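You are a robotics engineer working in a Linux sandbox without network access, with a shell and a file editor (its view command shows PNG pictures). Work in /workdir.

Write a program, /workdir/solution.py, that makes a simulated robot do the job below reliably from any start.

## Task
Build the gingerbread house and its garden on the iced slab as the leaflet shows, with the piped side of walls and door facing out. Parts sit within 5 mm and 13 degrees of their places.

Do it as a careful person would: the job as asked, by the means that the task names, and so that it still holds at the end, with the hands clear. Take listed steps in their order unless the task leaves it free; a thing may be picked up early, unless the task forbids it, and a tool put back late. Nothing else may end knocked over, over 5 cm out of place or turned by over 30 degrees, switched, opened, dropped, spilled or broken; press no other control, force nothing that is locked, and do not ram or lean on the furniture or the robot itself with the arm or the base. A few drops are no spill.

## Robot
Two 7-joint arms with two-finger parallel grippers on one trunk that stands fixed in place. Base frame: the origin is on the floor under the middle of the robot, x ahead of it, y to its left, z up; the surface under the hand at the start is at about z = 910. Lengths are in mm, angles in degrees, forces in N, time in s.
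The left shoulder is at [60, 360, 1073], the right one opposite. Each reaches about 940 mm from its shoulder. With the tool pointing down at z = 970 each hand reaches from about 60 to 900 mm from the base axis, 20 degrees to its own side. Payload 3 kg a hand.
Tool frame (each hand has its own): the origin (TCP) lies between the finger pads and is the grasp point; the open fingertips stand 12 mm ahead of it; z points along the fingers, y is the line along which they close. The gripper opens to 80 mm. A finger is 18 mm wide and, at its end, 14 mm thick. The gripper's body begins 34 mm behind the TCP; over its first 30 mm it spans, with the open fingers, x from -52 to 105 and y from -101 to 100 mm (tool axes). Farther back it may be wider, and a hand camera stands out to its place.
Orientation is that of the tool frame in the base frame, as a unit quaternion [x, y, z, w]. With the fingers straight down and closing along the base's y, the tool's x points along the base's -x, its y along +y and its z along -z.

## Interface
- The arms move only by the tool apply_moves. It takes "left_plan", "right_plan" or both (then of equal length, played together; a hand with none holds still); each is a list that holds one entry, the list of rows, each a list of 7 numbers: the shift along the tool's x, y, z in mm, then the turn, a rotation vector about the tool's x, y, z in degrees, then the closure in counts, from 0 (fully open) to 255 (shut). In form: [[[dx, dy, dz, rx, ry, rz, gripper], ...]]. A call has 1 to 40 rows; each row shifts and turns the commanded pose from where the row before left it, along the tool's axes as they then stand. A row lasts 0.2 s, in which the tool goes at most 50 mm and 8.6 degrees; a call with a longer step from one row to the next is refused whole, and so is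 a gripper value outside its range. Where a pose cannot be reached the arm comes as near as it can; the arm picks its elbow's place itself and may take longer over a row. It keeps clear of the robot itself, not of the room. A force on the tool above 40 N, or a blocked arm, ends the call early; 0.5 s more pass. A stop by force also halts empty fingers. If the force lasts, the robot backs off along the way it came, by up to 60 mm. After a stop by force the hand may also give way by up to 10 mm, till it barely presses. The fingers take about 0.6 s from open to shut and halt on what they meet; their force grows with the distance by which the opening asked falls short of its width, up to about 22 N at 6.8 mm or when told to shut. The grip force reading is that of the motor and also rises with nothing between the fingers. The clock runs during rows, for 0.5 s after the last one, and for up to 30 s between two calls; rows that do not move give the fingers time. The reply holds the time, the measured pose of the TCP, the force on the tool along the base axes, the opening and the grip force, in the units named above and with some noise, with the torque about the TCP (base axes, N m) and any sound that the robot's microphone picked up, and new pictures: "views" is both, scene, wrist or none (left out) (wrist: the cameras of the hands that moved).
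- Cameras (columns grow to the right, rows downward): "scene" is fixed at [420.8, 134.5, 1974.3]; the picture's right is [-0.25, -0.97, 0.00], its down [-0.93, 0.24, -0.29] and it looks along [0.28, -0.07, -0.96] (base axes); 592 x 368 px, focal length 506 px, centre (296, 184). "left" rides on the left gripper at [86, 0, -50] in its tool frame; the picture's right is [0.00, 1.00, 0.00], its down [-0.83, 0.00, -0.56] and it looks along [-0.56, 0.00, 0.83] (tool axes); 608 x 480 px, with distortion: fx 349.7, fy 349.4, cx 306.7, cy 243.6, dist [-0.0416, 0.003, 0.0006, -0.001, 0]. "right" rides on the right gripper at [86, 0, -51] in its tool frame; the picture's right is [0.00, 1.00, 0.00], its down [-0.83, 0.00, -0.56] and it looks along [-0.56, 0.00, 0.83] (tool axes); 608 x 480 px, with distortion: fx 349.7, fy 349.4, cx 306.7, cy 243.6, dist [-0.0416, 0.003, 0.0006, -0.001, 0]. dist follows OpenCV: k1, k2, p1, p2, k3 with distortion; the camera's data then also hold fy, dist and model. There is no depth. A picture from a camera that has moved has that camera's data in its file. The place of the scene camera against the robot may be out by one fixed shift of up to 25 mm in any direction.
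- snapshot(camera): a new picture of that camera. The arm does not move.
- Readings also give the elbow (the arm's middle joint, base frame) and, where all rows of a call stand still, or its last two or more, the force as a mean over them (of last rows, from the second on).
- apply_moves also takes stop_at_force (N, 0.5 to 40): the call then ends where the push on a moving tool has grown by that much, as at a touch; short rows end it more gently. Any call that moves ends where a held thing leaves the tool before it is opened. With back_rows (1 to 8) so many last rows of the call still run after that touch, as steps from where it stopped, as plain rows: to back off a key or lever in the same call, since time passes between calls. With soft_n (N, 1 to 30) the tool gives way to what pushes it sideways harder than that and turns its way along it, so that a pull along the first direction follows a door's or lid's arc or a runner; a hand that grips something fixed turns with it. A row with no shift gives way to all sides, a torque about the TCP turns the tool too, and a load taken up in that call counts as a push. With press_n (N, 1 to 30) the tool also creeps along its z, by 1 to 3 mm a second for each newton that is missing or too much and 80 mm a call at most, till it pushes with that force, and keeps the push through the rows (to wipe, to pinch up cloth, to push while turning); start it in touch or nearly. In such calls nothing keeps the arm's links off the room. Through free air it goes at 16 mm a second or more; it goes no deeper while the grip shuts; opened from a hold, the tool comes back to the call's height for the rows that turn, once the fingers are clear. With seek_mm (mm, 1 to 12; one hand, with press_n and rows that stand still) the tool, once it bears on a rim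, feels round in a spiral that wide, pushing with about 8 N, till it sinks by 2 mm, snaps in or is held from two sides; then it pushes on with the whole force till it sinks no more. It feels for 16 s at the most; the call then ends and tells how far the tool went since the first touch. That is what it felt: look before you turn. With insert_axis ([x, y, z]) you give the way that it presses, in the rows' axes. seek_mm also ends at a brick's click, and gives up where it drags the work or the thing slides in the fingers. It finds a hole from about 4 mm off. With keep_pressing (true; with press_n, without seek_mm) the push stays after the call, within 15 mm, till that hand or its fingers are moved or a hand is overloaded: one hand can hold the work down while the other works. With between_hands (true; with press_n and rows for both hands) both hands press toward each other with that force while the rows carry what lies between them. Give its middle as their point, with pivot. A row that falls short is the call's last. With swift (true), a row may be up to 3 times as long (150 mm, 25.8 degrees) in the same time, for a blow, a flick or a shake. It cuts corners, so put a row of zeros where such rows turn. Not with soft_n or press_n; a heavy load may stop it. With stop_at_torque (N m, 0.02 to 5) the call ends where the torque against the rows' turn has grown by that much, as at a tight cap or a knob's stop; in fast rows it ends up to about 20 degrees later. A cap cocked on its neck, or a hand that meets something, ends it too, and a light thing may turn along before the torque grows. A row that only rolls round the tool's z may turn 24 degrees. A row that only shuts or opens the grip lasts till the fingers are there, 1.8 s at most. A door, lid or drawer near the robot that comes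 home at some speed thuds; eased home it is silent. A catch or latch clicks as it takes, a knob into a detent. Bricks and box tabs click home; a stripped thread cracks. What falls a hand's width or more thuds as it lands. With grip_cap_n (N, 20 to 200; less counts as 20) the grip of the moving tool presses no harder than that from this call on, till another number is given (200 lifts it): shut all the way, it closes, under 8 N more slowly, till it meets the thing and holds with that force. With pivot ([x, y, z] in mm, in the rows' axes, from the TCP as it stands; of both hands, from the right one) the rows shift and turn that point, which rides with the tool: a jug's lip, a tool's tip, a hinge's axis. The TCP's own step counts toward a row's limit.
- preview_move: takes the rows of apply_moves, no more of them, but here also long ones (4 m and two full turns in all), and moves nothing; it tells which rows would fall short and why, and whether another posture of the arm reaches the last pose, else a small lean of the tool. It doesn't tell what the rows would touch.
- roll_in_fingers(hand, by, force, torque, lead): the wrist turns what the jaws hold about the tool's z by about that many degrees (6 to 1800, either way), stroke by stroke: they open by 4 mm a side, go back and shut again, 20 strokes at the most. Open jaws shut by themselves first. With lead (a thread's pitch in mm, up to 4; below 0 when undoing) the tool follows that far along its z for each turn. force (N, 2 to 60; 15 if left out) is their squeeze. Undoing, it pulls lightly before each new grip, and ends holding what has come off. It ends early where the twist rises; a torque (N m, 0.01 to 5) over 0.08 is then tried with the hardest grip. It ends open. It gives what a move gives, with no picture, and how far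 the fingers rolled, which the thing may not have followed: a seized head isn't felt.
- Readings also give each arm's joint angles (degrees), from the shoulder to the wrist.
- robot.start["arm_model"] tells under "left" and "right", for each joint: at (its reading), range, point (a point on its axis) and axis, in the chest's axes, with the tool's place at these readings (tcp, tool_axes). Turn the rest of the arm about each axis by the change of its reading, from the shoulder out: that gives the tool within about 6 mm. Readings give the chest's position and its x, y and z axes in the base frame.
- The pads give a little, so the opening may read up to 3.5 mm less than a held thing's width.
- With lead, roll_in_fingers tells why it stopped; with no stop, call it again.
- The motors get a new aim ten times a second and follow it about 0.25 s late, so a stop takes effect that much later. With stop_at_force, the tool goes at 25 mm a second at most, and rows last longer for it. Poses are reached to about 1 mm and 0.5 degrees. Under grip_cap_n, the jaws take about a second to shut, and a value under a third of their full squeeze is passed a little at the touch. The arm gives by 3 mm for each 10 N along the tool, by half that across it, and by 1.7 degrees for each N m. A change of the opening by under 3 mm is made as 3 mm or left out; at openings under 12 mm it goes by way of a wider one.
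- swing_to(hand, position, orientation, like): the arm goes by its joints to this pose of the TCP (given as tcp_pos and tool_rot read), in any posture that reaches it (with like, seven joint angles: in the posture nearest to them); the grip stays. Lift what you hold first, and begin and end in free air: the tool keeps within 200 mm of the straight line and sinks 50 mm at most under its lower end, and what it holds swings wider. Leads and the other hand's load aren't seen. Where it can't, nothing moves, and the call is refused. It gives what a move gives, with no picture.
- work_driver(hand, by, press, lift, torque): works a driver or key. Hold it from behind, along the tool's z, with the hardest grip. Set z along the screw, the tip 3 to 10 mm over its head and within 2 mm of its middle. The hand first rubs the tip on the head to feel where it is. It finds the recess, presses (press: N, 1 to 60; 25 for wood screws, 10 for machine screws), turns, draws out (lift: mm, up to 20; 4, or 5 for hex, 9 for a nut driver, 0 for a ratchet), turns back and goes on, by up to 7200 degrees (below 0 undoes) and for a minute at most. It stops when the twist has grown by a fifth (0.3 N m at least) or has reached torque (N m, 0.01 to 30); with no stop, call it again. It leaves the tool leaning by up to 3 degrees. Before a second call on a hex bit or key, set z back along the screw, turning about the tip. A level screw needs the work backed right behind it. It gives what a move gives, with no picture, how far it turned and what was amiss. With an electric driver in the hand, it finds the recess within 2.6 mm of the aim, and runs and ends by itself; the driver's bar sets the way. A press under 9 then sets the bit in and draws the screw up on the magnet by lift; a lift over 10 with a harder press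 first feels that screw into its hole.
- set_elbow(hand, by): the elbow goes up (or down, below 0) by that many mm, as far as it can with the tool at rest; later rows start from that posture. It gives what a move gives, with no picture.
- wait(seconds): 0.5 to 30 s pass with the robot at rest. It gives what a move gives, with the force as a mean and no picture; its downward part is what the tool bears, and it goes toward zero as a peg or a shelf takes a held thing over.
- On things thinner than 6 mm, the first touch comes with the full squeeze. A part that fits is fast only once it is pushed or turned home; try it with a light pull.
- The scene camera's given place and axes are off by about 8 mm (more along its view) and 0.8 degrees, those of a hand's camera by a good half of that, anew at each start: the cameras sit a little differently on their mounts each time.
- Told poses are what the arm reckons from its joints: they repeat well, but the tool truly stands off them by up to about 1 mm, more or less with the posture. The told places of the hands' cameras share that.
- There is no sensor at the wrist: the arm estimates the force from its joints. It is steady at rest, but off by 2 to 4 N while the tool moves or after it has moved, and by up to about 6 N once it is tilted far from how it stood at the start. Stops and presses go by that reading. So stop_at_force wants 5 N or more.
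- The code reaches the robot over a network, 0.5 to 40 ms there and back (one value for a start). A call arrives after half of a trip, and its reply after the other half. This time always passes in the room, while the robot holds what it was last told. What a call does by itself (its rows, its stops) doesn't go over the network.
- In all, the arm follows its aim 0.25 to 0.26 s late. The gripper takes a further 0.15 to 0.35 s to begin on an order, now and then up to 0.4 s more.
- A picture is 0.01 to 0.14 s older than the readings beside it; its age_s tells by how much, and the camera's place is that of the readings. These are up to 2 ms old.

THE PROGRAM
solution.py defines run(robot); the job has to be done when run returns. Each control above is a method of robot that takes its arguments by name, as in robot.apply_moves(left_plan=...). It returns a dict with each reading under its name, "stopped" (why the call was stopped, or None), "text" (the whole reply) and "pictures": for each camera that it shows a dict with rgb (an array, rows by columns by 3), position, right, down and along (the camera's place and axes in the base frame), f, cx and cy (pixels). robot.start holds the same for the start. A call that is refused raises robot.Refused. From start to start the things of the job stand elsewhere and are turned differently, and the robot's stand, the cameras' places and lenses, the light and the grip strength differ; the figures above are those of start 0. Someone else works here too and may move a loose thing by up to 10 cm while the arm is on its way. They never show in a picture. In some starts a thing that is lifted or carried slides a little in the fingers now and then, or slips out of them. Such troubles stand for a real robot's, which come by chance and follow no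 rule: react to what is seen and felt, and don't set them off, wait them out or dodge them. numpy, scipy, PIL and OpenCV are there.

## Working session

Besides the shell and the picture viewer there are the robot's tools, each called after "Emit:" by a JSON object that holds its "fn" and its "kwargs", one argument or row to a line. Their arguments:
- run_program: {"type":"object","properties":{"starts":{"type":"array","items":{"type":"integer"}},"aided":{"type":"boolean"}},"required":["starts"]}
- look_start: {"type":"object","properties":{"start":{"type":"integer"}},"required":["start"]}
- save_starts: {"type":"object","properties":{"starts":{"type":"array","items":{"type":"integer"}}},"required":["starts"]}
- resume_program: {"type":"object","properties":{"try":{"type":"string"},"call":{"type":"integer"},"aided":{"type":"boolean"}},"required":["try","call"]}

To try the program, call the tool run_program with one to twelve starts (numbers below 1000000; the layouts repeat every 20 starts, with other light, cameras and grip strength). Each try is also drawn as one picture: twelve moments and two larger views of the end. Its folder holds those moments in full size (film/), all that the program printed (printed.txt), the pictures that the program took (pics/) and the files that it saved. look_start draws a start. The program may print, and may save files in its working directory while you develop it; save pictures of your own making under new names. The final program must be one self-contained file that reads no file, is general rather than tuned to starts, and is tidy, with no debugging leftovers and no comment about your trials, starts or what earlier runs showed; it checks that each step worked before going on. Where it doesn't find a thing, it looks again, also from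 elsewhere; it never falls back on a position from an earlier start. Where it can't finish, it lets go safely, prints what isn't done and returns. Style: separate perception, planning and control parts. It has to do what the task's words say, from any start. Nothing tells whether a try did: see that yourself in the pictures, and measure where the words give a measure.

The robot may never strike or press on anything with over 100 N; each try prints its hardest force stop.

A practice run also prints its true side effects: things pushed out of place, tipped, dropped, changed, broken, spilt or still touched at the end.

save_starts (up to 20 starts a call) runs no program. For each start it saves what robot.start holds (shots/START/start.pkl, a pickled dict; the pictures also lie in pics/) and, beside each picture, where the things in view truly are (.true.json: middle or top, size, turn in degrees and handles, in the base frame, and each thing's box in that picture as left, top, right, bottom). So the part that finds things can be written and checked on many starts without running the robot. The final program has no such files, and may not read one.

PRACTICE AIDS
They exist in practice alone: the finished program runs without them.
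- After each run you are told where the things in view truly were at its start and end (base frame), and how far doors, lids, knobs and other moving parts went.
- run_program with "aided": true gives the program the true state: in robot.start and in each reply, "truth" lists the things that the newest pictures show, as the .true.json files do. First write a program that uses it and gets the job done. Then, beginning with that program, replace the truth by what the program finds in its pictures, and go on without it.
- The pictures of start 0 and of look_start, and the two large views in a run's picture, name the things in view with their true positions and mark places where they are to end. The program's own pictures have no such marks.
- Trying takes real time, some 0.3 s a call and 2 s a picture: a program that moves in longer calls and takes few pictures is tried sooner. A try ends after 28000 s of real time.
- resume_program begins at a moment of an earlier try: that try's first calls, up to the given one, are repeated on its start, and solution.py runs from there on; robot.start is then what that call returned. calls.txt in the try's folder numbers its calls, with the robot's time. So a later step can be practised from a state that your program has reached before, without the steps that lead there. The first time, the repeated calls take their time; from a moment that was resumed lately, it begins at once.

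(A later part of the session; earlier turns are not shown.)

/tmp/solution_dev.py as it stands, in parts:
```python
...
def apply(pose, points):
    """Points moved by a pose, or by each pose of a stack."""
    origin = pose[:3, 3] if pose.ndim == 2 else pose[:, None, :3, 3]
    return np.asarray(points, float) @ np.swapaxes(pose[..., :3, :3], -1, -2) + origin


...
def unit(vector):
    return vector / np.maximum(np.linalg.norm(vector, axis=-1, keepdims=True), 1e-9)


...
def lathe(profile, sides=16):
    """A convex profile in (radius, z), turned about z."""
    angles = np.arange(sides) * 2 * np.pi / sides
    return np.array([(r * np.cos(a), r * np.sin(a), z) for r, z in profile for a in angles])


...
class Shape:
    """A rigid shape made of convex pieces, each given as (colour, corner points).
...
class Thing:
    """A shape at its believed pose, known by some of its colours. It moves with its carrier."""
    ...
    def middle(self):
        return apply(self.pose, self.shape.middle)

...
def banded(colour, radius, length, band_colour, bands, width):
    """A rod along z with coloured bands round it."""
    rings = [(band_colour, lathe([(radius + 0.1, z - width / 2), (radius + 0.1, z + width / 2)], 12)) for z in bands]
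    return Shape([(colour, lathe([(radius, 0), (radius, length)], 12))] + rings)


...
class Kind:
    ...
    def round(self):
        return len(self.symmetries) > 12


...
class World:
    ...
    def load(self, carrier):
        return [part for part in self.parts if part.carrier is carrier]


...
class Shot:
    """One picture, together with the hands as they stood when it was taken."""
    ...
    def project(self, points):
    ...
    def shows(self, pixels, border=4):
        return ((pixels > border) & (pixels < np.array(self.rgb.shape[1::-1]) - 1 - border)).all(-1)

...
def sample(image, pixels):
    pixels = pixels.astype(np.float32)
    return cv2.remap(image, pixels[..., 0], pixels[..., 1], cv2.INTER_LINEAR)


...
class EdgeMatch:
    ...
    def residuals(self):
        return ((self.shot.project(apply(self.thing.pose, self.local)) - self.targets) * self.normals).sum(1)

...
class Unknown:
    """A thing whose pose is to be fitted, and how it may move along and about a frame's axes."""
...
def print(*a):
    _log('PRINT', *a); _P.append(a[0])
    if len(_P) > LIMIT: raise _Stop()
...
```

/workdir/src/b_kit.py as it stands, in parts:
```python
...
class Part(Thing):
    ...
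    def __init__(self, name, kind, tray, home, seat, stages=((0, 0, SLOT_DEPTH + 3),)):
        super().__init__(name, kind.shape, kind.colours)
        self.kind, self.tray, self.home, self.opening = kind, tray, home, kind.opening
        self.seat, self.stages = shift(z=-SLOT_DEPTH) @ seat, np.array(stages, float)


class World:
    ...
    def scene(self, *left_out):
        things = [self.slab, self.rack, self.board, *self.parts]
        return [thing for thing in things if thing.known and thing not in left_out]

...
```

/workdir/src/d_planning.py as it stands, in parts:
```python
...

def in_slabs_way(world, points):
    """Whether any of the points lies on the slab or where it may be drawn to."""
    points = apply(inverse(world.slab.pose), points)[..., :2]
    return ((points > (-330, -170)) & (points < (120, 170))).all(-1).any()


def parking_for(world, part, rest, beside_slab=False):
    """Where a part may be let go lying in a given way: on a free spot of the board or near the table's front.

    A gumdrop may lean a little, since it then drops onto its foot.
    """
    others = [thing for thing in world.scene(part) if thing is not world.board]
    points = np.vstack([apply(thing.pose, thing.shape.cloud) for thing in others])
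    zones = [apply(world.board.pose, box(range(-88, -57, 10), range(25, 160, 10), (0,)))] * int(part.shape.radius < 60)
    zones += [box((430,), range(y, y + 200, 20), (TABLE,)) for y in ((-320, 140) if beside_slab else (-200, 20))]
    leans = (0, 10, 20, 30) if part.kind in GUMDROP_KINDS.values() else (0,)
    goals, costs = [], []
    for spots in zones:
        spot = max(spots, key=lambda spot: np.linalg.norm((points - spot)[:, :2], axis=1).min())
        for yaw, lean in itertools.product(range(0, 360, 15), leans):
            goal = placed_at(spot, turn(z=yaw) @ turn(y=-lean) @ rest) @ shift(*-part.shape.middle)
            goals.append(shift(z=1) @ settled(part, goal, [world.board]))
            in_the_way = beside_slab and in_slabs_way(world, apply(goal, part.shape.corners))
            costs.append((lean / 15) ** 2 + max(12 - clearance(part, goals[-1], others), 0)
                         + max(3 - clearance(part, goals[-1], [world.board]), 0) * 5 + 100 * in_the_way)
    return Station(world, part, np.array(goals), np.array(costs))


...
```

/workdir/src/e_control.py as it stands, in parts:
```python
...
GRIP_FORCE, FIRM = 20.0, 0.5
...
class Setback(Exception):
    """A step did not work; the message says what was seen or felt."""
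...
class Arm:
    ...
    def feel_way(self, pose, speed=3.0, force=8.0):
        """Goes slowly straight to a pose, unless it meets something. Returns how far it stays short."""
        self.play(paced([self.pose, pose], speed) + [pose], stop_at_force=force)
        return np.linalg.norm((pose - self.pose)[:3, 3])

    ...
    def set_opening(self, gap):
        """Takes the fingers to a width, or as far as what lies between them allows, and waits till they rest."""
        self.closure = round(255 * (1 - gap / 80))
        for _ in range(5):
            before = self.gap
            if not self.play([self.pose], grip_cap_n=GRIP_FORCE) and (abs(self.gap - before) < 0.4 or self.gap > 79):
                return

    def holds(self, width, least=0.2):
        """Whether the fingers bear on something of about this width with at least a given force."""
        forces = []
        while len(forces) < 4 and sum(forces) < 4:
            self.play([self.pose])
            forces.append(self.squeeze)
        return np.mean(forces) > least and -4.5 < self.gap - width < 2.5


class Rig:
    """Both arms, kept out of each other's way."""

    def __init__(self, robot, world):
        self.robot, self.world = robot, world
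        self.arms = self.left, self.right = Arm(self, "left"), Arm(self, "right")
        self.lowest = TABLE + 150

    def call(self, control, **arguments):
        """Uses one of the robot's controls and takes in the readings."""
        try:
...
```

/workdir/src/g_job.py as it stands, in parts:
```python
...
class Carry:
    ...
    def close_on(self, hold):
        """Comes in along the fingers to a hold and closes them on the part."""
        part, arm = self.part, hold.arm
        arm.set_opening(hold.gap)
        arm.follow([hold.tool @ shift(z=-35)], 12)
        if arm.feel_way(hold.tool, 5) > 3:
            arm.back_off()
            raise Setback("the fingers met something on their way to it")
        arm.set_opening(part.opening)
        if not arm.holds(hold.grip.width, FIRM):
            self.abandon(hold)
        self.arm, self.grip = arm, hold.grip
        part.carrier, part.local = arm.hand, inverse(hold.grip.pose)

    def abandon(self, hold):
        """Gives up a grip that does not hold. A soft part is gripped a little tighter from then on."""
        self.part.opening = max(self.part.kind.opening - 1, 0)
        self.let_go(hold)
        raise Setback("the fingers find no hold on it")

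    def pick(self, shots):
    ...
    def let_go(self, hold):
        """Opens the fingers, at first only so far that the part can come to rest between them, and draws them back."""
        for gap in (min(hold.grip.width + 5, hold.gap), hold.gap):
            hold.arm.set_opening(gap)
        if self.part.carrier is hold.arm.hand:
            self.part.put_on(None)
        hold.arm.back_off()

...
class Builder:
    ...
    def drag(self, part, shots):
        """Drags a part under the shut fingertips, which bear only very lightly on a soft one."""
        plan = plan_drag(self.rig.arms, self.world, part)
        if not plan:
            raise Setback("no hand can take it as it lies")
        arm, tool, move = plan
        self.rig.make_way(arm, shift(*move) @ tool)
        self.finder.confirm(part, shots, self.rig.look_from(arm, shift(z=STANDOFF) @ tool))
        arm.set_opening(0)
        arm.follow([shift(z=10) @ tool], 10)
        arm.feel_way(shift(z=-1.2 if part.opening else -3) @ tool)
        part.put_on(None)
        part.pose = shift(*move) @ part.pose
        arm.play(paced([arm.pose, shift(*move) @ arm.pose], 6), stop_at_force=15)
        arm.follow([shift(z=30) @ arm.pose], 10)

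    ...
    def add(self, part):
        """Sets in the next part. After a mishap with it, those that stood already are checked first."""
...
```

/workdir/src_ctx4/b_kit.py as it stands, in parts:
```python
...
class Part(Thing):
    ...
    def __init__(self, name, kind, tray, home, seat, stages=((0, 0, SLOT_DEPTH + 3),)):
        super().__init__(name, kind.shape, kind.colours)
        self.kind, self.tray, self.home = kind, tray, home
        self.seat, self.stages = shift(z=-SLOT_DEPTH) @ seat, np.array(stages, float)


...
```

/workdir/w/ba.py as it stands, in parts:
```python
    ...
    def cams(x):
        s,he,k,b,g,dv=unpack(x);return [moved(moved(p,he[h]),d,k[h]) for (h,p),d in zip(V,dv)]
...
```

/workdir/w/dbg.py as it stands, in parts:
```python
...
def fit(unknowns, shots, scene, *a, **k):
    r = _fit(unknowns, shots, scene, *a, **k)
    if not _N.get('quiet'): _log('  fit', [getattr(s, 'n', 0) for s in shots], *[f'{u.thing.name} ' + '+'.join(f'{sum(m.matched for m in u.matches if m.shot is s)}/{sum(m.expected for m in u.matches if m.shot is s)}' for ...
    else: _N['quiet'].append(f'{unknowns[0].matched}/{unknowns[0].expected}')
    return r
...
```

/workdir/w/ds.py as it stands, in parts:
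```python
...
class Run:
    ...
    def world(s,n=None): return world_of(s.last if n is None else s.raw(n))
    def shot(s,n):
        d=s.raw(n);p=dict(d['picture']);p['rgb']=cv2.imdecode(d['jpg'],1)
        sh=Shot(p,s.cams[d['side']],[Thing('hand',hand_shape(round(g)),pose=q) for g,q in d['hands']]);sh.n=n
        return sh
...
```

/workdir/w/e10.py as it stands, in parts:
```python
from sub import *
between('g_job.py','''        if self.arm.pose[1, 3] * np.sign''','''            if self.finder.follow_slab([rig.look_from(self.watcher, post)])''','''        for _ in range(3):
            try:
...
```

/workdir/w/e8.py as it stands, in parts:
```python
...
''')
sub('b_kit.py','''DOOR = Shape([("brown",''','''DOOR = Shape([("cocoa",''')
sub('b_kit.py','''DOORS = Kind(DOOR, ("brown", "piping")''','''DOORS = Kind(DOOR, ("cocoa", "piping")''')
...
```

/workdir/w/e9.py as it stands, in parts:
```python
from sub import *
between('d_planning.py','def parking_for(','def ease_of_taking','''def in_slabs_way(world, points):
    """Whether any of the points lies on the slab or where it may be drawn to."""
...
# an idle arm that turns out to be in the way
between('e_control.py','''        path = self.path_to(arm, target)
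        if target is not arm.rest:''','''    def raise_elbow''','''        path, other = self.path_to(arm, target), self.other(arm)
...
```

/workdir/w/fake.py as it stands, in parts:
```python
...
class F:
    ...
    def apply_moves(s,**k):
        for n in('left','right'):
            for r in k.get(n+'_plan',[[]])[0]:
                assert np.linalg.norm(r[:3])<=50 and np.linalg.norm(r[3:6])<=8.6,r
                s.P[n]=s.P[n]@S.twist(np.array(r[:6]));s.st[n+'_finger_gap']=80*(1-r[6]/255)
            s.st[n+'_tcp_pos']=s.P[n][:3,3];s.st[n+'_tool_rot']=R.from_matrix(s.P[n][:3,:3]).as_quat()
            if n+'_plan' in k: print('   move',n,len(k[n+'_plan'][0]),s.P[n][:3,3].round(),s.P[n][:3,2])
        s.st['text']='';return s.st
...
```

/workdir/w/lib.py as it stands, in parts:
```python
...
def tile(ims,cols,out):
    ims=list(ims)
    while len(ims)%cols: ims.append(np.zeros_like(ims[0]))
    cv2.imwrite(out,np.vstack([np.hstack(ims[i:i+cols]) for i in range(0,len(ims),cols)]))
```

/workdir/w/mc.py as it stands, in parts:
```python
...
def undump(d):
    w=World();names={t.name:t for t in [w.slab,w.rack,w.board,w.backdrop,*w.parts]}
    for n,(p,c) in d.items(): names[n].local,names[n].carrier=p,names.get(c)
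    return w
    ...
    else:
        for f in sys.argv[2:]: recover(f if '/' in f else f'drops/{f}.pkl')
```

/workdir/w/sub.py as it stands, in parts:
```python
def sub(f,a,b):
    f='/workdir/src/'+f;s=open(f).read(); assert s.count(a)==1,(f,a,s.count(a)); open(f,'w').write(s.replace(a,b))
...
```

View /workdir/pics/v.png

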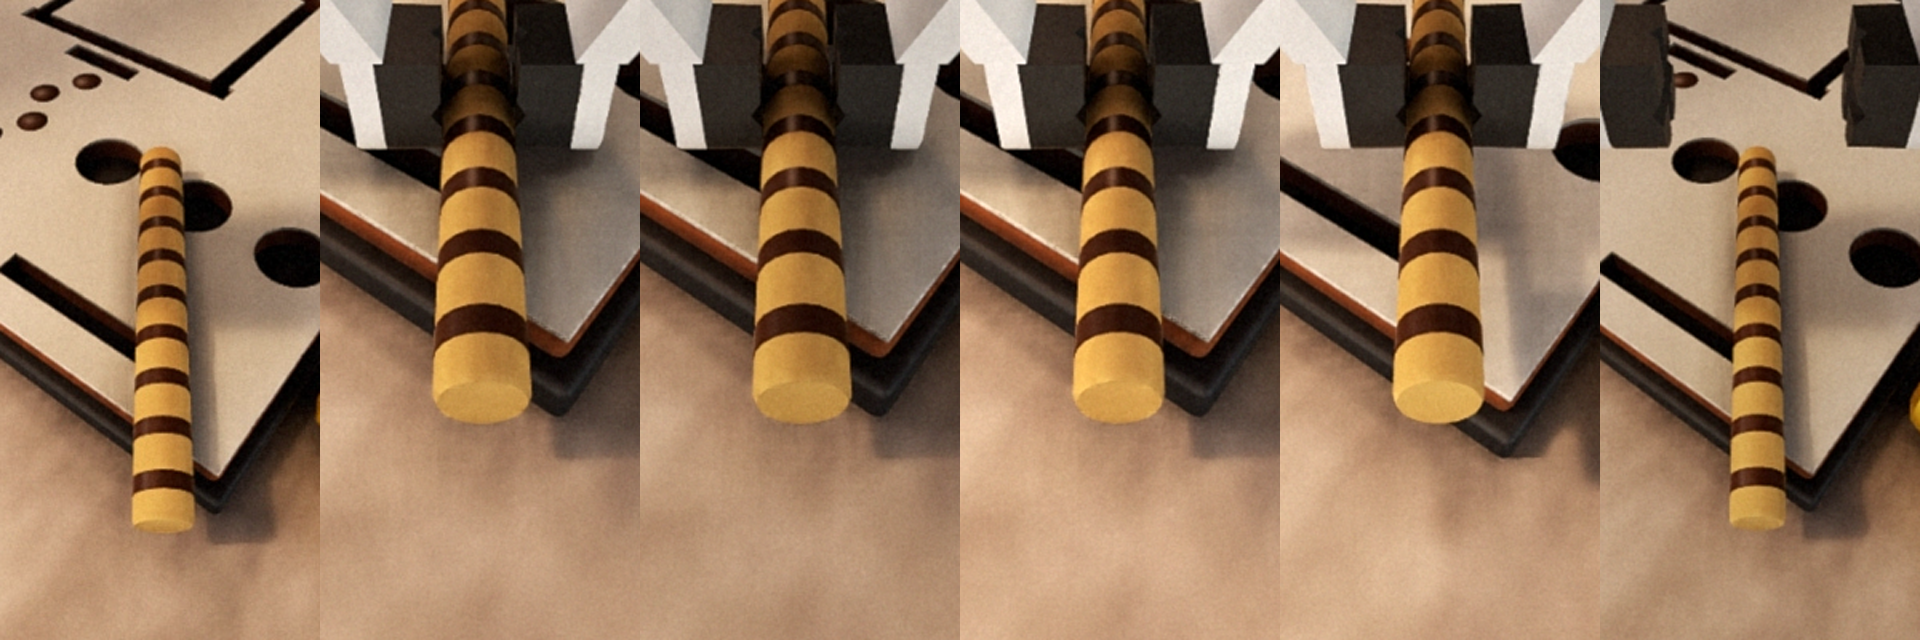

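```bash
cd /workdir/w; cat > t36.py <<'E'
from ds import *
import json
r=Run('019_start102');w=r.world(30);p=w.parts[8];P0=p.pose
def width(sh):
    best=[]
    for rad in np.arange(5.2,7.1,.1):
        t=Thing('w',banded("wood", rad, 112, "chocolate", np.arange(9) * 12 + 8, 3.6),("wood",),P0)
        t.shape=Shape([("wood",lathe([(rad,0),(rad,112)],36))])
        u=Unknown(t,[1,1,.01,.01,.01,1]);fit([u],[sh],[w.slab],(4,3,2));res=np.concatenate([m.residuals() for m in u.matches])
        best.append((np.median(np.abs(res)),2*rad,len(res)))
    return np.round(min(best),2)
for n in (30,34,38,42): 
    P0=r.world(n).parts[8].pose;print(n,width(r.shot(n)))
P0=r.world(30).parts[8].pose
for f in ('085','091','098','106'):
    d=json.load(open(f'/workdir/runs/020_start102/pics/{f}_right.json'));d['rgb']=cv2.imread(f'/workdir/runs/020_start102/pics/{f}_right.png')[:,:,::-1]
    print(f,width(Shot(d,r.cams['right'])))
E
python t36.py; cd ..; for r in runs/016_start101 runs/016_start106 runs/017_start107 runs/017_start111 runs/019_start102 runs/019_start113 runs/015_start60 runs/015_start85; do echo == $r; for s in left right; do echo $s $(grep -E "opening $s (0|0.0|8.2|18.5) " $r/log.txt | awk '{print $6"/"$7}' | head -22); done; done
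```

```text
30 [ 0.23 10.8  93.  ]
34 [ 0.18 10.4  93.  ]
38 [ 0.25 14.   88.  ]
42 [  0.19  10.8  134.  ]
085 [  0.35  11.8  121.  ]
091 [  0.34  12.   123.  ]
098 [ 0.35 13.6  81.  ]
106 [ 0.19 14.   99.  ]
== runs/016_start101
left 6.7/20.8 6.7/21.1 6.7/21.4 6.7/21.2 71.4/20.6
right 6.7/21.0 7.0/20.7
== runs/016_start106
left 6.4/28.2 6.7/25.8 6.4/27.8 6.7/20.2 6.7/28.4 30.8/20.9 6.0/21.3 6.2/23.4 6.0/21.3 6.2/23.3
right 19.8/12.1 21.4/17.5 16.3/20.1 16.3/19.9 19.6/10.5 19.6/5.7
== runs/017_start107
left 6.7/21.9 6.7/29.3 6.8/17.6 6.8/17.2 30.6/18.6 6.7/18.4 6.5/26.4 6.7/26.1 57.8/19.8
right 21.5/21.1 16.5/19.4 16.3/19.8 19.4/7.6 19.8/6.2 19.6/6.6 9.5/6.2 9.3/6.1
== runs/017_start111
left 20.4/6.4 6.5/24.2 6.5/22.0 6.8/24.3 6.8/24.4 30.9/15.7 16.7/16.1 16.7/17.8
right 21.4/18.3 16.7/16.0
== runs/019_start102
left 6.5/23.1 6.5/22.5 6.8/22.8 6.8/22.2 30.8/18.9
right 20.0/7.5 20.0/7.2 20.2/7.7 21.3/19.6 16.5/16.7 16.5/17.1
== runs/019_start113
left 20.0/8.1 6.5/22.6 6.5/22.5 6.8/23.0 6.8/22.8 31.0/19.1 16.5/16.7 6.8/22.5 6.8/22.9 19.8/5.8 6.8/22.8 57.8/18.8
right 21.5/19.7 16.5/17.3 19.5/5.7 19.5/4.6 9.5/4.1 9.5/14.5
== runs/015_start60
left 6.5/26.2 6.5/27.8 6.8/28.6 6.5/39.4 31.2/16.8 31.0/20.4 31.0/21.1 31.0/16.7 6.2/36.4 6.8/27.6 6.8/19.4
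right 19.8/8.4 20.0/9.6 21.2/17.3 16.2/20.1 16.2/18.7 16.2/19.0 16.2/19.8 16.2/19.6 16.2/19.0 16.2/20.0 16.2/19.5 16.2/19.7 20.0/6.2 20.0/5.0 20.0/10.0 19.8/7.5 19.0/3.7 19.8/6.9 9.5/8.0 9.2/7.2
== runs/015_start85
left 20.1/7.1 20.5/6.6 6.5/26.1 6.5/26.0 6.5/23.1 6.8/26.0 6.8/26.5 6.8/25.8 6.8/26.0 30.1/16.4 30.1/17.8 29.8/18.9 29.4/16.5 5.9/17.3 5.6/16.7 5.9/24.0 20.1/6.9 20.1/7.7 20.1/7.2 58.3/17.6 6.8/21.5
right 20.1/6.7 20.5/5.0 21.4/17.1 21.4/19.9 21.4/18.8 21.4/19.1 16.4/18.0 16.4/17.9 16.4/17.1 16.4/17.7 16.4/17.6 20.1/6.9 20.1/5.3 19.8/4.0 19.8/5.2 19.8/5.4 19.8/4.0 9.6/4.3 9.6/4.0
```

```bash
cd /workdir/w; cat > t36.py <<'E'
from ds import *
import json
r=Run('019_start102')
def width(sh,P0):
    out=[]
    for z in (2,14,26,86,98,110):
        ys=np.arange(-9,9,.05);ax=P0[:3,2];side=unit(np.cross(ax,UP));c=apply(P0,(0,0,z));c[2]=934.5
        px=sh.project(c+ys[:,None]*side)
        if not sh.shows(px).all(): out.append(0);continue
        rgb=sample(sh.rgb,px[None])[0];l=np.log(rgb+12);v=l[:,1]-l[:,2];v=np.convolve(v,np.ones(5)/5,'same')
        g=np.gradient(v);out.append(round(ys[220+g[220:-10].argmin()]-ys[10+g[10:140].argmax()],1))
    return out
for n in (30,34,38,42): print(n,width(r.shot(n),r.world(n).parts[8].pose))
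P0=r.world(30).parts[8].pose
for f in ('085','091','098','106'):
    d=json.load(open(f'/workdir/runs/020_start102/pics/{f}_right.json'));d['rgb']=cv2.imread(f'/workdir/runs/020_start102/pics/{f}_right.png')[:,:,::-1]
    print(f,width(Shot(d,r.cams['right']),P0))
ims=[cv2.imread(f'/workdir/runs/020_start102/pics/{f}_right.png') for f in ('085','098','106')]
tile([cv2.resize(cv2.rotate(i[330:450,244:364],cv2.ROTATE_180),None,fx=5,fy=5,interpolation=cv2.INTER_CUBIC) for i in ims],3,'/workdir/pics/v.png')
E
python t36.py
```

```text
30 [np.float64(13.1), np.float64(14.1), np.float64(12.7), np.float64(12.2), np.float64(12.6), np.float64(13.2)]
34 [np.float64(12.9), np.float64(15.0), np.float64(13.6), np.float64(10.4), np.float64(14.2), np.float64(10.0)]
38 [np.float64(11.2), np.float64(13.9), np.float64(10.9), np.float64(11.9), np.float64(12.5), np.float64(7.4)]
42 [np.float64(11.8), np.float64(14.0), np.float64(11.6), np.float64(12.1), np.float64(12.5), np.float64(7.4)]
085 [np.float64(12.4), np.float64(12.4), np.float64(8.9), np.float64(11.9), np.float64(11.4), np.float64(11.4)]
091 [np.float64(12.4), np.float64(9.0), np.float64(8.9), np.float64(11.9), np.float64(11.2), np.float64(11.4)]
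098 [np.float64(11.6), np.float64(4.7), np.float64(8.4), np.float64(11.2), np.float64(10.4), np.float64(10.4)]
106 [np.float64(12.3), np.float64(13.2), np.float64(12.4), np.float64(10.9), np.float64(11.3), np.float64(11.7)]
```

View /workdir/pics/v.png

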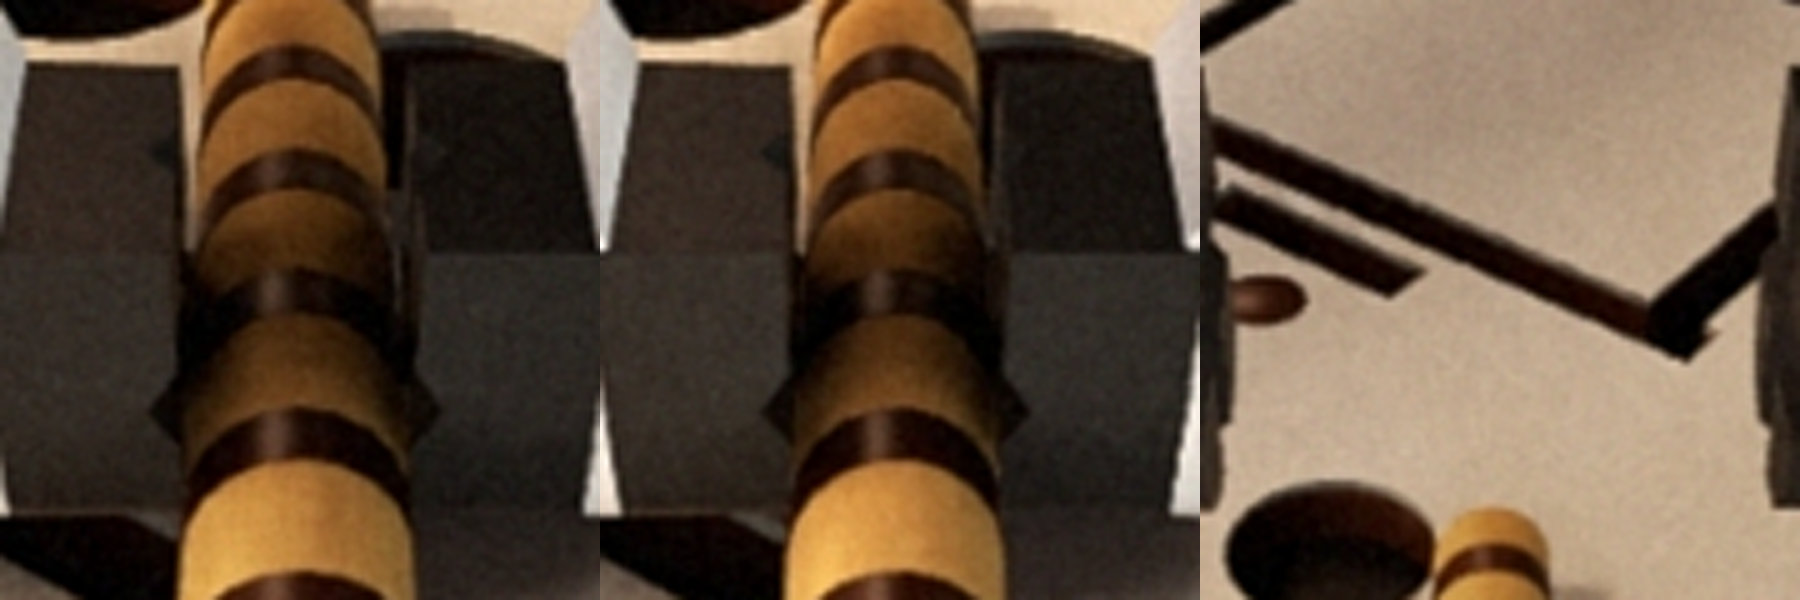

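```bash
cd /workdir; cat > solution.py <<'E'
import numpy as np
def run(robot):
    def call(gap, dz=0, n=1, cap=20):
        r = robot.apply_moves(right_plan=[[[0,0,dz,0,0,0,round(255*(1-gap/80))]]*n], grip_cap_n=cap)
        return f"{r['t']:.1f}:{r['right_finger_gap']}/{r['right_finger_force']}" + ('!' + r['stopped'][:60] if r['stopped'] else ''), r
    dead = 0
    for wide, ask, cap in ((15.6, 12.3, 20), (31, 12.3, 20), (17, 12.3, 20)):
        out = []
        for k in range(10):
            w = call(wide, cap=cap)[0]; w = call(wide, cap=cap)[1]['right_finger_gap']
            o = [call(ask, cap=cap) for _ in range(2)]
            out += ['|', w, o[-1][0].split(':')[1], f"{o[0][1]['t'] - o[1][1]['t']:.1f}"][:3]
            dead = dead + 1 if o[-1][1]['right_finger_force'] < .25 else 0
            if dead > 2: break
        print(wide, ask, cap, *out)
        if dead > 2: break
    print(call(31)[0], call(31, -10, 6)[0])
E
```

```text
(no output)
```

Emit:
{"fn": "resume_program", "kwargs": {
  "try": "019_start102",
  "call": 61
}}

```text
start 102: the program ran to its end; ended at 272 s after 122 calls; force stops 0; side effects: none; picture: runs/022_start102/film.png
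truly, at the start (base frame, mm): iced cake slab middle [722.0, -63.0, 919.0], turned -91.0 degrees; plain gable wall middle [860.0, 339.0, 968.0], turned -84.0 degrees; star gable wall middle [815.0, 334.0, 968.0], turned -84.0 degrees; gingerbread side wall middle [770.0, 329.0, 950.0], turned -84.0 degrees; gingerbread roof panel middle [825.0, -280.0, 944.0], turned -90.0 degrees; gingerbread fence middle [681.0, 319.0, 941.0], turned -84.0 degrees; peppermint stick middle [717.0, -275.0, 953.0], turned -90.0 degrees; gingerbread side wall middle [725.0, 324.0, 950.0], turned -84.0 degrees; gingerbread roof panel middle [825.0, -365.0, 944.0], turned -90.0 degrees; gingerbread fence middle [636.0, 314.0, 941.0], turned -84.0 degrees; peppermint stick middle [717.0, -325.0, 953.0], turned -90.0 degrees; wafer roll middle [628.0, -154.0, 934.0], turned -54.0 degrees; chocolate door middle [725.0, 188.0, 947.0], turned -84.0 degrees; gingerbread chimney middle [717.0, -455.0, 977.0], turned -90.0 degrees; green tree biscuit middle [874.0, 205.0, 956.0], turned -84.0 degrees; white tree biscuit middle [800.0, 196.0, 961.0], turned -84.0 degrees
truly, at the end (base frame, mm): iced cake slab middle [722.0, -63.0, 919.0], turned -91.0 degrees; plain gable wall middle [860.0, 339.0, 968.0], turned -84.0 degrees; star gable wall middle [815.0, 334.0, 968.0], turned -84.0 degrees; gingerbread side wall middle [770.0, 329.0, 950.0], turned -84.0 degrees; gingerbread roof panel middle [825.0, -280.0, 944.0], turned -90.0 degrees; gingerbread fence middle [681.0, 319.0, 941.0], turned -84.0 degrees; peppermint stick middle [717.0, -275.0, 953.0], turned -90.0 degrees; gingerbread side wall middle [725.0, 324.0, 950.0], turned -84.0 degrees; gingerbread roof panel middle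 [825.0, -365.0, 944.0], turned -90.0 degrees; gingerbread fence middle [636.0, 314.0, 941.0], turned -84.0 degrees; peppermint stick middle [717.0, -325.0, 953.0], turned -90.0 degrees; wafer roll middle [628.0, -153.0, 934.0], turned -54.0 degrees; chocolate door middle [725.0, 188.0, 947.0], turned -84.0 degrees; gingerbread chimney middle [717.0, -455.0, 977.0], turned -90.0 degrees; green tree biscuit middle [874.0, 205.0, 956.0], turned -84.0 degrees; white tree biscuit middle [800.0, 196.0, 961.0], turned -84.0 degrees
15.6 12.3 20 | 15.9 12.4/1.1 | 15.4 12.7/0.3 | 15.7 11.1/3.6 | 16.2 12.4/1.0 | 15.4 11.1/3.7 | 16.2 12.4/1.3 | 15.4 11.1/3.8 | 16.2 12.4/1.4 | 15.4 11.1/3.7 | 16.2 12.4/0.5
31 12.3 20 | 31.6 11.1/3.2 | 31.1 12.7/0.9 | 30.8 12.7/1.0 | 30.5 12.2/1.2 | 31.1 12.7/1.7 | 30.5 12.2/0.9 | 31.3 12.7/1.0 | 30.5 11.1/4.1 | 31.3 12.4/0.5 | 31.6 12.4/0.8
17 12.3 20 | 17.3 12.7/1.0 | 16.7 11.1/3.5 | 17.0 12.4/0.5 | 16.5 11.1/4.0 | 17.0 12.4/0.9 | 17.6 11.1/3.9 | 17.0 12.4/0.9 | 17.3 11.1/3.5 | 17.0 12.4/1.4 | 17.3 11.1/4.2
270.6:31.1/0.1 272.3:31.1/0.1
```

```bash
cd /workdir; cp /tmp/solution_dev.py solution.py; cat w/sub.py w/lib.py w/build.sh; cat w/t14.py | head -70
```

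```text
def sub(f,a,b):
    f='/workdir/src/'+f;s=open(f).read(); assert s.count(a)==1,(f,a,s.count(a)); open(f,'w').write(s.replace(a,b))
def between(f,a,b,new):
    f='/workdir/src/'+f;s=open(f).read(); assert s.count(a)==1,(f,a,s.count(a)); i=s.index(a);j=s.index(b,i+1) if b else len(s); open(f,'w').write(s[:i]+new+s[j:])
import glob,pickle,json,time,sys
src=''.join(open(f).read() for f in sorted(glob.glob('/workdir/src/[a-y]_*.py')))
import types
S=types.ModuleType('S');sys.modules['S']=S;exec(compile(src,'S','exec'),S.__dict__)
globals().update({k:v for k,v in S.__dict__.items() if not k.startswith('__')})
np.set_printoptions(precision=2,suppress=True,linewidth=170)
def load(pat): return [pickle.load(open(f,'rb')) for f in sorted(glob.glob(pat))]
def mkshot(p,cam,gap=80):
    s=Shot(p,cam);s.hands=[Thing('hand',hand_shape(round(p.get('gap',gap))),pose=s.told@inverse(CAMERA_IN_TOOL))];return s
def draw(shot,unknowns,scale=2,crop=None,rot=True):
    im=cv2.resize(np.uint8(shot.rgb[:,:,::-1]),None,fx=scale,fy=scale,interpolation=cv2.INTER_CUBIC)
    for u in unknowns:
        for m in u.matches:
            if m.shot is not shot: continue
            for p,r in zip(shot.project(apply(u.thing.pose,m.local)),m.residuals()):
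                cv2.circle(im,tuple(np.int32((p+.5)*scale-.5+.5)),1,(0,255,0) if abs(r)<.6 else (255,255,0) if abs(r)<1.2 else (255,0,255),-1)
    if crop is not None:
        c=np.int32(shot.project(crop[0])*scale);h=crop[1];im=cv2.copyMakeBorder(im,h,h,h,h,0);c=np.clip(c,0,[im.shape[1]-2*h,im.shape[0]-2*h]);im=im[c[1]:c[1]+2*h,c[0]:c[0]+2*h]
    return cv2.rotate(im,cv2.ROTATE_180) if rot else im
def tile(ims,cols,out):
    ims=list(ims)
    while len(ims)%cols: ims.append(np.zeros_like(ims[0]))
    cv2.imwrite(out,np.vstack([np.hstack(ims[i:i+cols]) for i in range(0,len(ims),cols)]))
#!/bin/bash
cd /workdir
cat src/[a-y]_*.py > solution.py
for x in "$@"; do cat w/$x.py >> solution.py; done
python -c "import ast;ast.parse(open('solution.py').read())" && wc -l solution.py
"offline planning over layouts"
from lib import *
from cam import start,truth
class A: pass
def world_true(i):
    w=World();T={t['name']:t for t in truth(i)}
    def P(n,sh): t=T[n];return shift(*t['centre'])@turn(z=t['yaw']+90)@shift(*-sh.middle)
    w.slab.pose=P('iced cake slab',SLAB);w.backdrop.pose=w.slab.pose
    w.rack.pose=P('plain gable wall',GABLE);w.board.pose=P('gingerbread chimney',CHIMNEY)
    for p in w.parts:
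        if p.home is not None: p.carrier,p.local=p.tray,p.home
    t=T['wafer roll'];w.parts[8].pose=shift(*t['centre'])@turn(z=t['yaw']+90)@turn(y=90)@shift(z=-56)
    for k,p in enumerate(w.parts[11:14]): p.carrier=w.board;p.local=shift(-70,30+55*k)
    arms=[]
    for s in('left','right'):
        a=A();a.side=s;st=start(i);a.shoulder=np.add(st["chest position"],st["arm_model"][s]["point"][0]);arms.append(a)
    return w,arms
def show(pl): return 'NONE' if pl is None else pl[0].arm.side[0]+('H' if len(pl)>2 else '')+f'{pl[0].grip.cost+pl[0].cost+pl[-1].cost:.1f}'
def plan(w,arms,p,target):
    src=source_of(w,p)
    return plan_transfer(arms,src,target) or plan_handover(arms,src,target,apply(w.slab.pose,(-200,0,100)),HeightMap(w.scene()+[w.backdrop],22,TABLE+50))
def drawn(w,arms,o):
    for tray,pt,reach in((w.slab,(42,0,0),765),(w.rack,(0,0,0),780)):
        oth=[x for x in w.scene(tray) if x.carrier is not tray]
        m=plan_draw(tray,arms[0].shoulder,pt,reach,oth);o.append(f'{m[:2]} r{footprint_room(tray,oth,m):.0f}');tray.pose=shift(*m)@tray.pose
if __name__=='__main__':
  for i in map(int,sys.argv[1:]):
    w,arms=world_true(i);t=time.time();o=[]
    wf=w.parts[8]
    c=apply(inverse(w.slab.pose)@wf.pose,wf.shape.corners)[:,:2]
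    if ((c>[-330,-170])&(c<[120,170])).all(1).any():
        tr=plan(w,arms,wf,parking_for(w,wf,wf.kind.rests[0],False));o.append('park '+show(tr))
        if tr: wf.pose=tr[-1].part
    drawn(w,arms,o)
    for p in w.parts:
        tr=plan(w,arms,p,seat_of(w,p));o.append(show(tr));p.carrier=w.slab;p.local=p.seat
    print(i,*o,f'{time.time()-t:.0f}s',flush=True)
```

```bash
cd /workdir/w; cat > e12.py <<'E'
from sub import *
sub('e_control.py','''        return np.mean(forces) > least and -4.5 < self.gap - width < 2.5
''','''        return np.mean(forces) > least and -4.5 < self.gap - width < 2.5

    def grasp(self, width, opening):
        """Closes the fingers to an opening, and anew a little tighter if a soft part gives. Returns whether they hold."""
        self.set_opening(opening)
        for _ in range(3 * bool(opening)):
            if self.holds(width, FIRM):
                return True
            opening = min(opening, self.gap - 0.9)
            self.set_opening(width + 3.5)
            self.set_opening(opening)
        return self.holds(width, FIRM)
''')
sub('g_job.py','''        arm.set_opening(part.opening)
        if not arm.holds(hold.grip.width, FIRM):
            self.abandon(hold)
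        self.arm, self.grip = arm, hold.grip
        part.carrier, part.local = arm.hand, inverse(hold.grip.pose)

    def abandon(self, hold):
        """Gives up a grip that does not hold. A soft part is gripped a little tighter from then on."""
        self.part.opening = max(self.part.kind.opening - 1, 0)
        self.let_go(hold)
        raise Setback("the fingers find no hold on it")
''','''        if not arm.grasp(hold.grip.width, part.kind.opening):
            self.let_go(hold)
            raise Setback("the fingers find no hold on it")
        self.arm, self.grip = arm, hold.grip
        part.carrier, part.local = arm.hand, inverse(hold.grip.pose)
''')
sub('g_job.py','''        if not arm.holds(hold.grip.width, FIRM):
            arm.feel_way(hold.tool, 4)
            self.abandon(hold)
''','''        if not arm.holds(hold.grip.width):
            arm.feel_way(hold.tool, 4)
            self.let_go(hold)
            raise Setback("it does not stay in the fingers")
''')
sub('g_job.py','-1.2 if part.opening else -3','-1.2 if part.kind.opening else -3')
sub('b_kit.py','self.kind, self.tray, self.home, self.opening = kind, tray, home, kind.opening','self.kind, self.tray, self.home = kind, tray, home')
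sub('d_planning.py','''def in_slabs_way(world, points):
    """Whether any of the points lies on the slab or where it may be drawn to."""
    points = apply(inverse(world.slab.pose), points)[..., :2]
    return ((points > (-330, -170)) & (points < (120, 170))).all(-1).any()
''','''def in_slabs_way(world, points, margin=0.0):
    """Whether any of the points lies on the slab or where it may be drawn to."""
    points = apply(inverse(world.slab.pose), points)[..., :2]
    return (np.abs(points - (-105, 0)) < np.add((225, 170), margin)).all(-1).any()
''')
sub('d_planning.py','in_slabs_way(world, apply(goal, part.shape.corners))','in_slabs_way(world, apply(goal, part.shape.corners), 10)')
E
python e12.py; cat > top.py <<'E'
"top.py files : top views of drop cases"
from mc import *
def top(w,p,s=1.3,R=230):
    im=np.full((int(2*R*s),int(2*R*s),3),90,np.uint8);c=p.middle
    C=dict(white=(230,230,230),black=(30,30,30),dark=(20,20,20),wood=(120,180,220),brown=(50,100,170),cocoa=(30,50,90),green=(40,160,40),red=(30,30,220),yellow=(30,220,230),pink=(200,170,250))
    P=[(apply(t.pose,k),col,t) for t in w.scene() for col,k in t.shape.pieces if col in C]
    for k,col,t in sorted(P,key=lambda x:x[0][:,2].max()):
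        h=cv2.convexHull(np.int32(np.c_[R-(k[:,1]-c[1]),R-(k[:,0]-c[0])]*s));cv2.fillConvexPoly(im,h,C[col]);cv2.polylines(im,[h],True,(255,0,255) if t is p else (0,0,0),1)
    return im
if __name__=='__main__':
    ims=[]
    for f in sys.argv[1:]:
        d=pickle.load(open(f'drops/{f}.pkl','rb'));w=undump(d['world']);p=w.parts[d['k']];im=top(w,p,1.0,200);cv2.putText(im,f'{f} {p.middle.round()}',(3,14),0,.45,(0,255,255));ims.append(im)
    tile(ims,5,'/workdir/pics/v.png')
E
OMP_NUM_THREADS=1 python top.py $(grep -v '^ok' mc0.txt | awk '{print $2}' | head -25)
```

```text
(no output)
```

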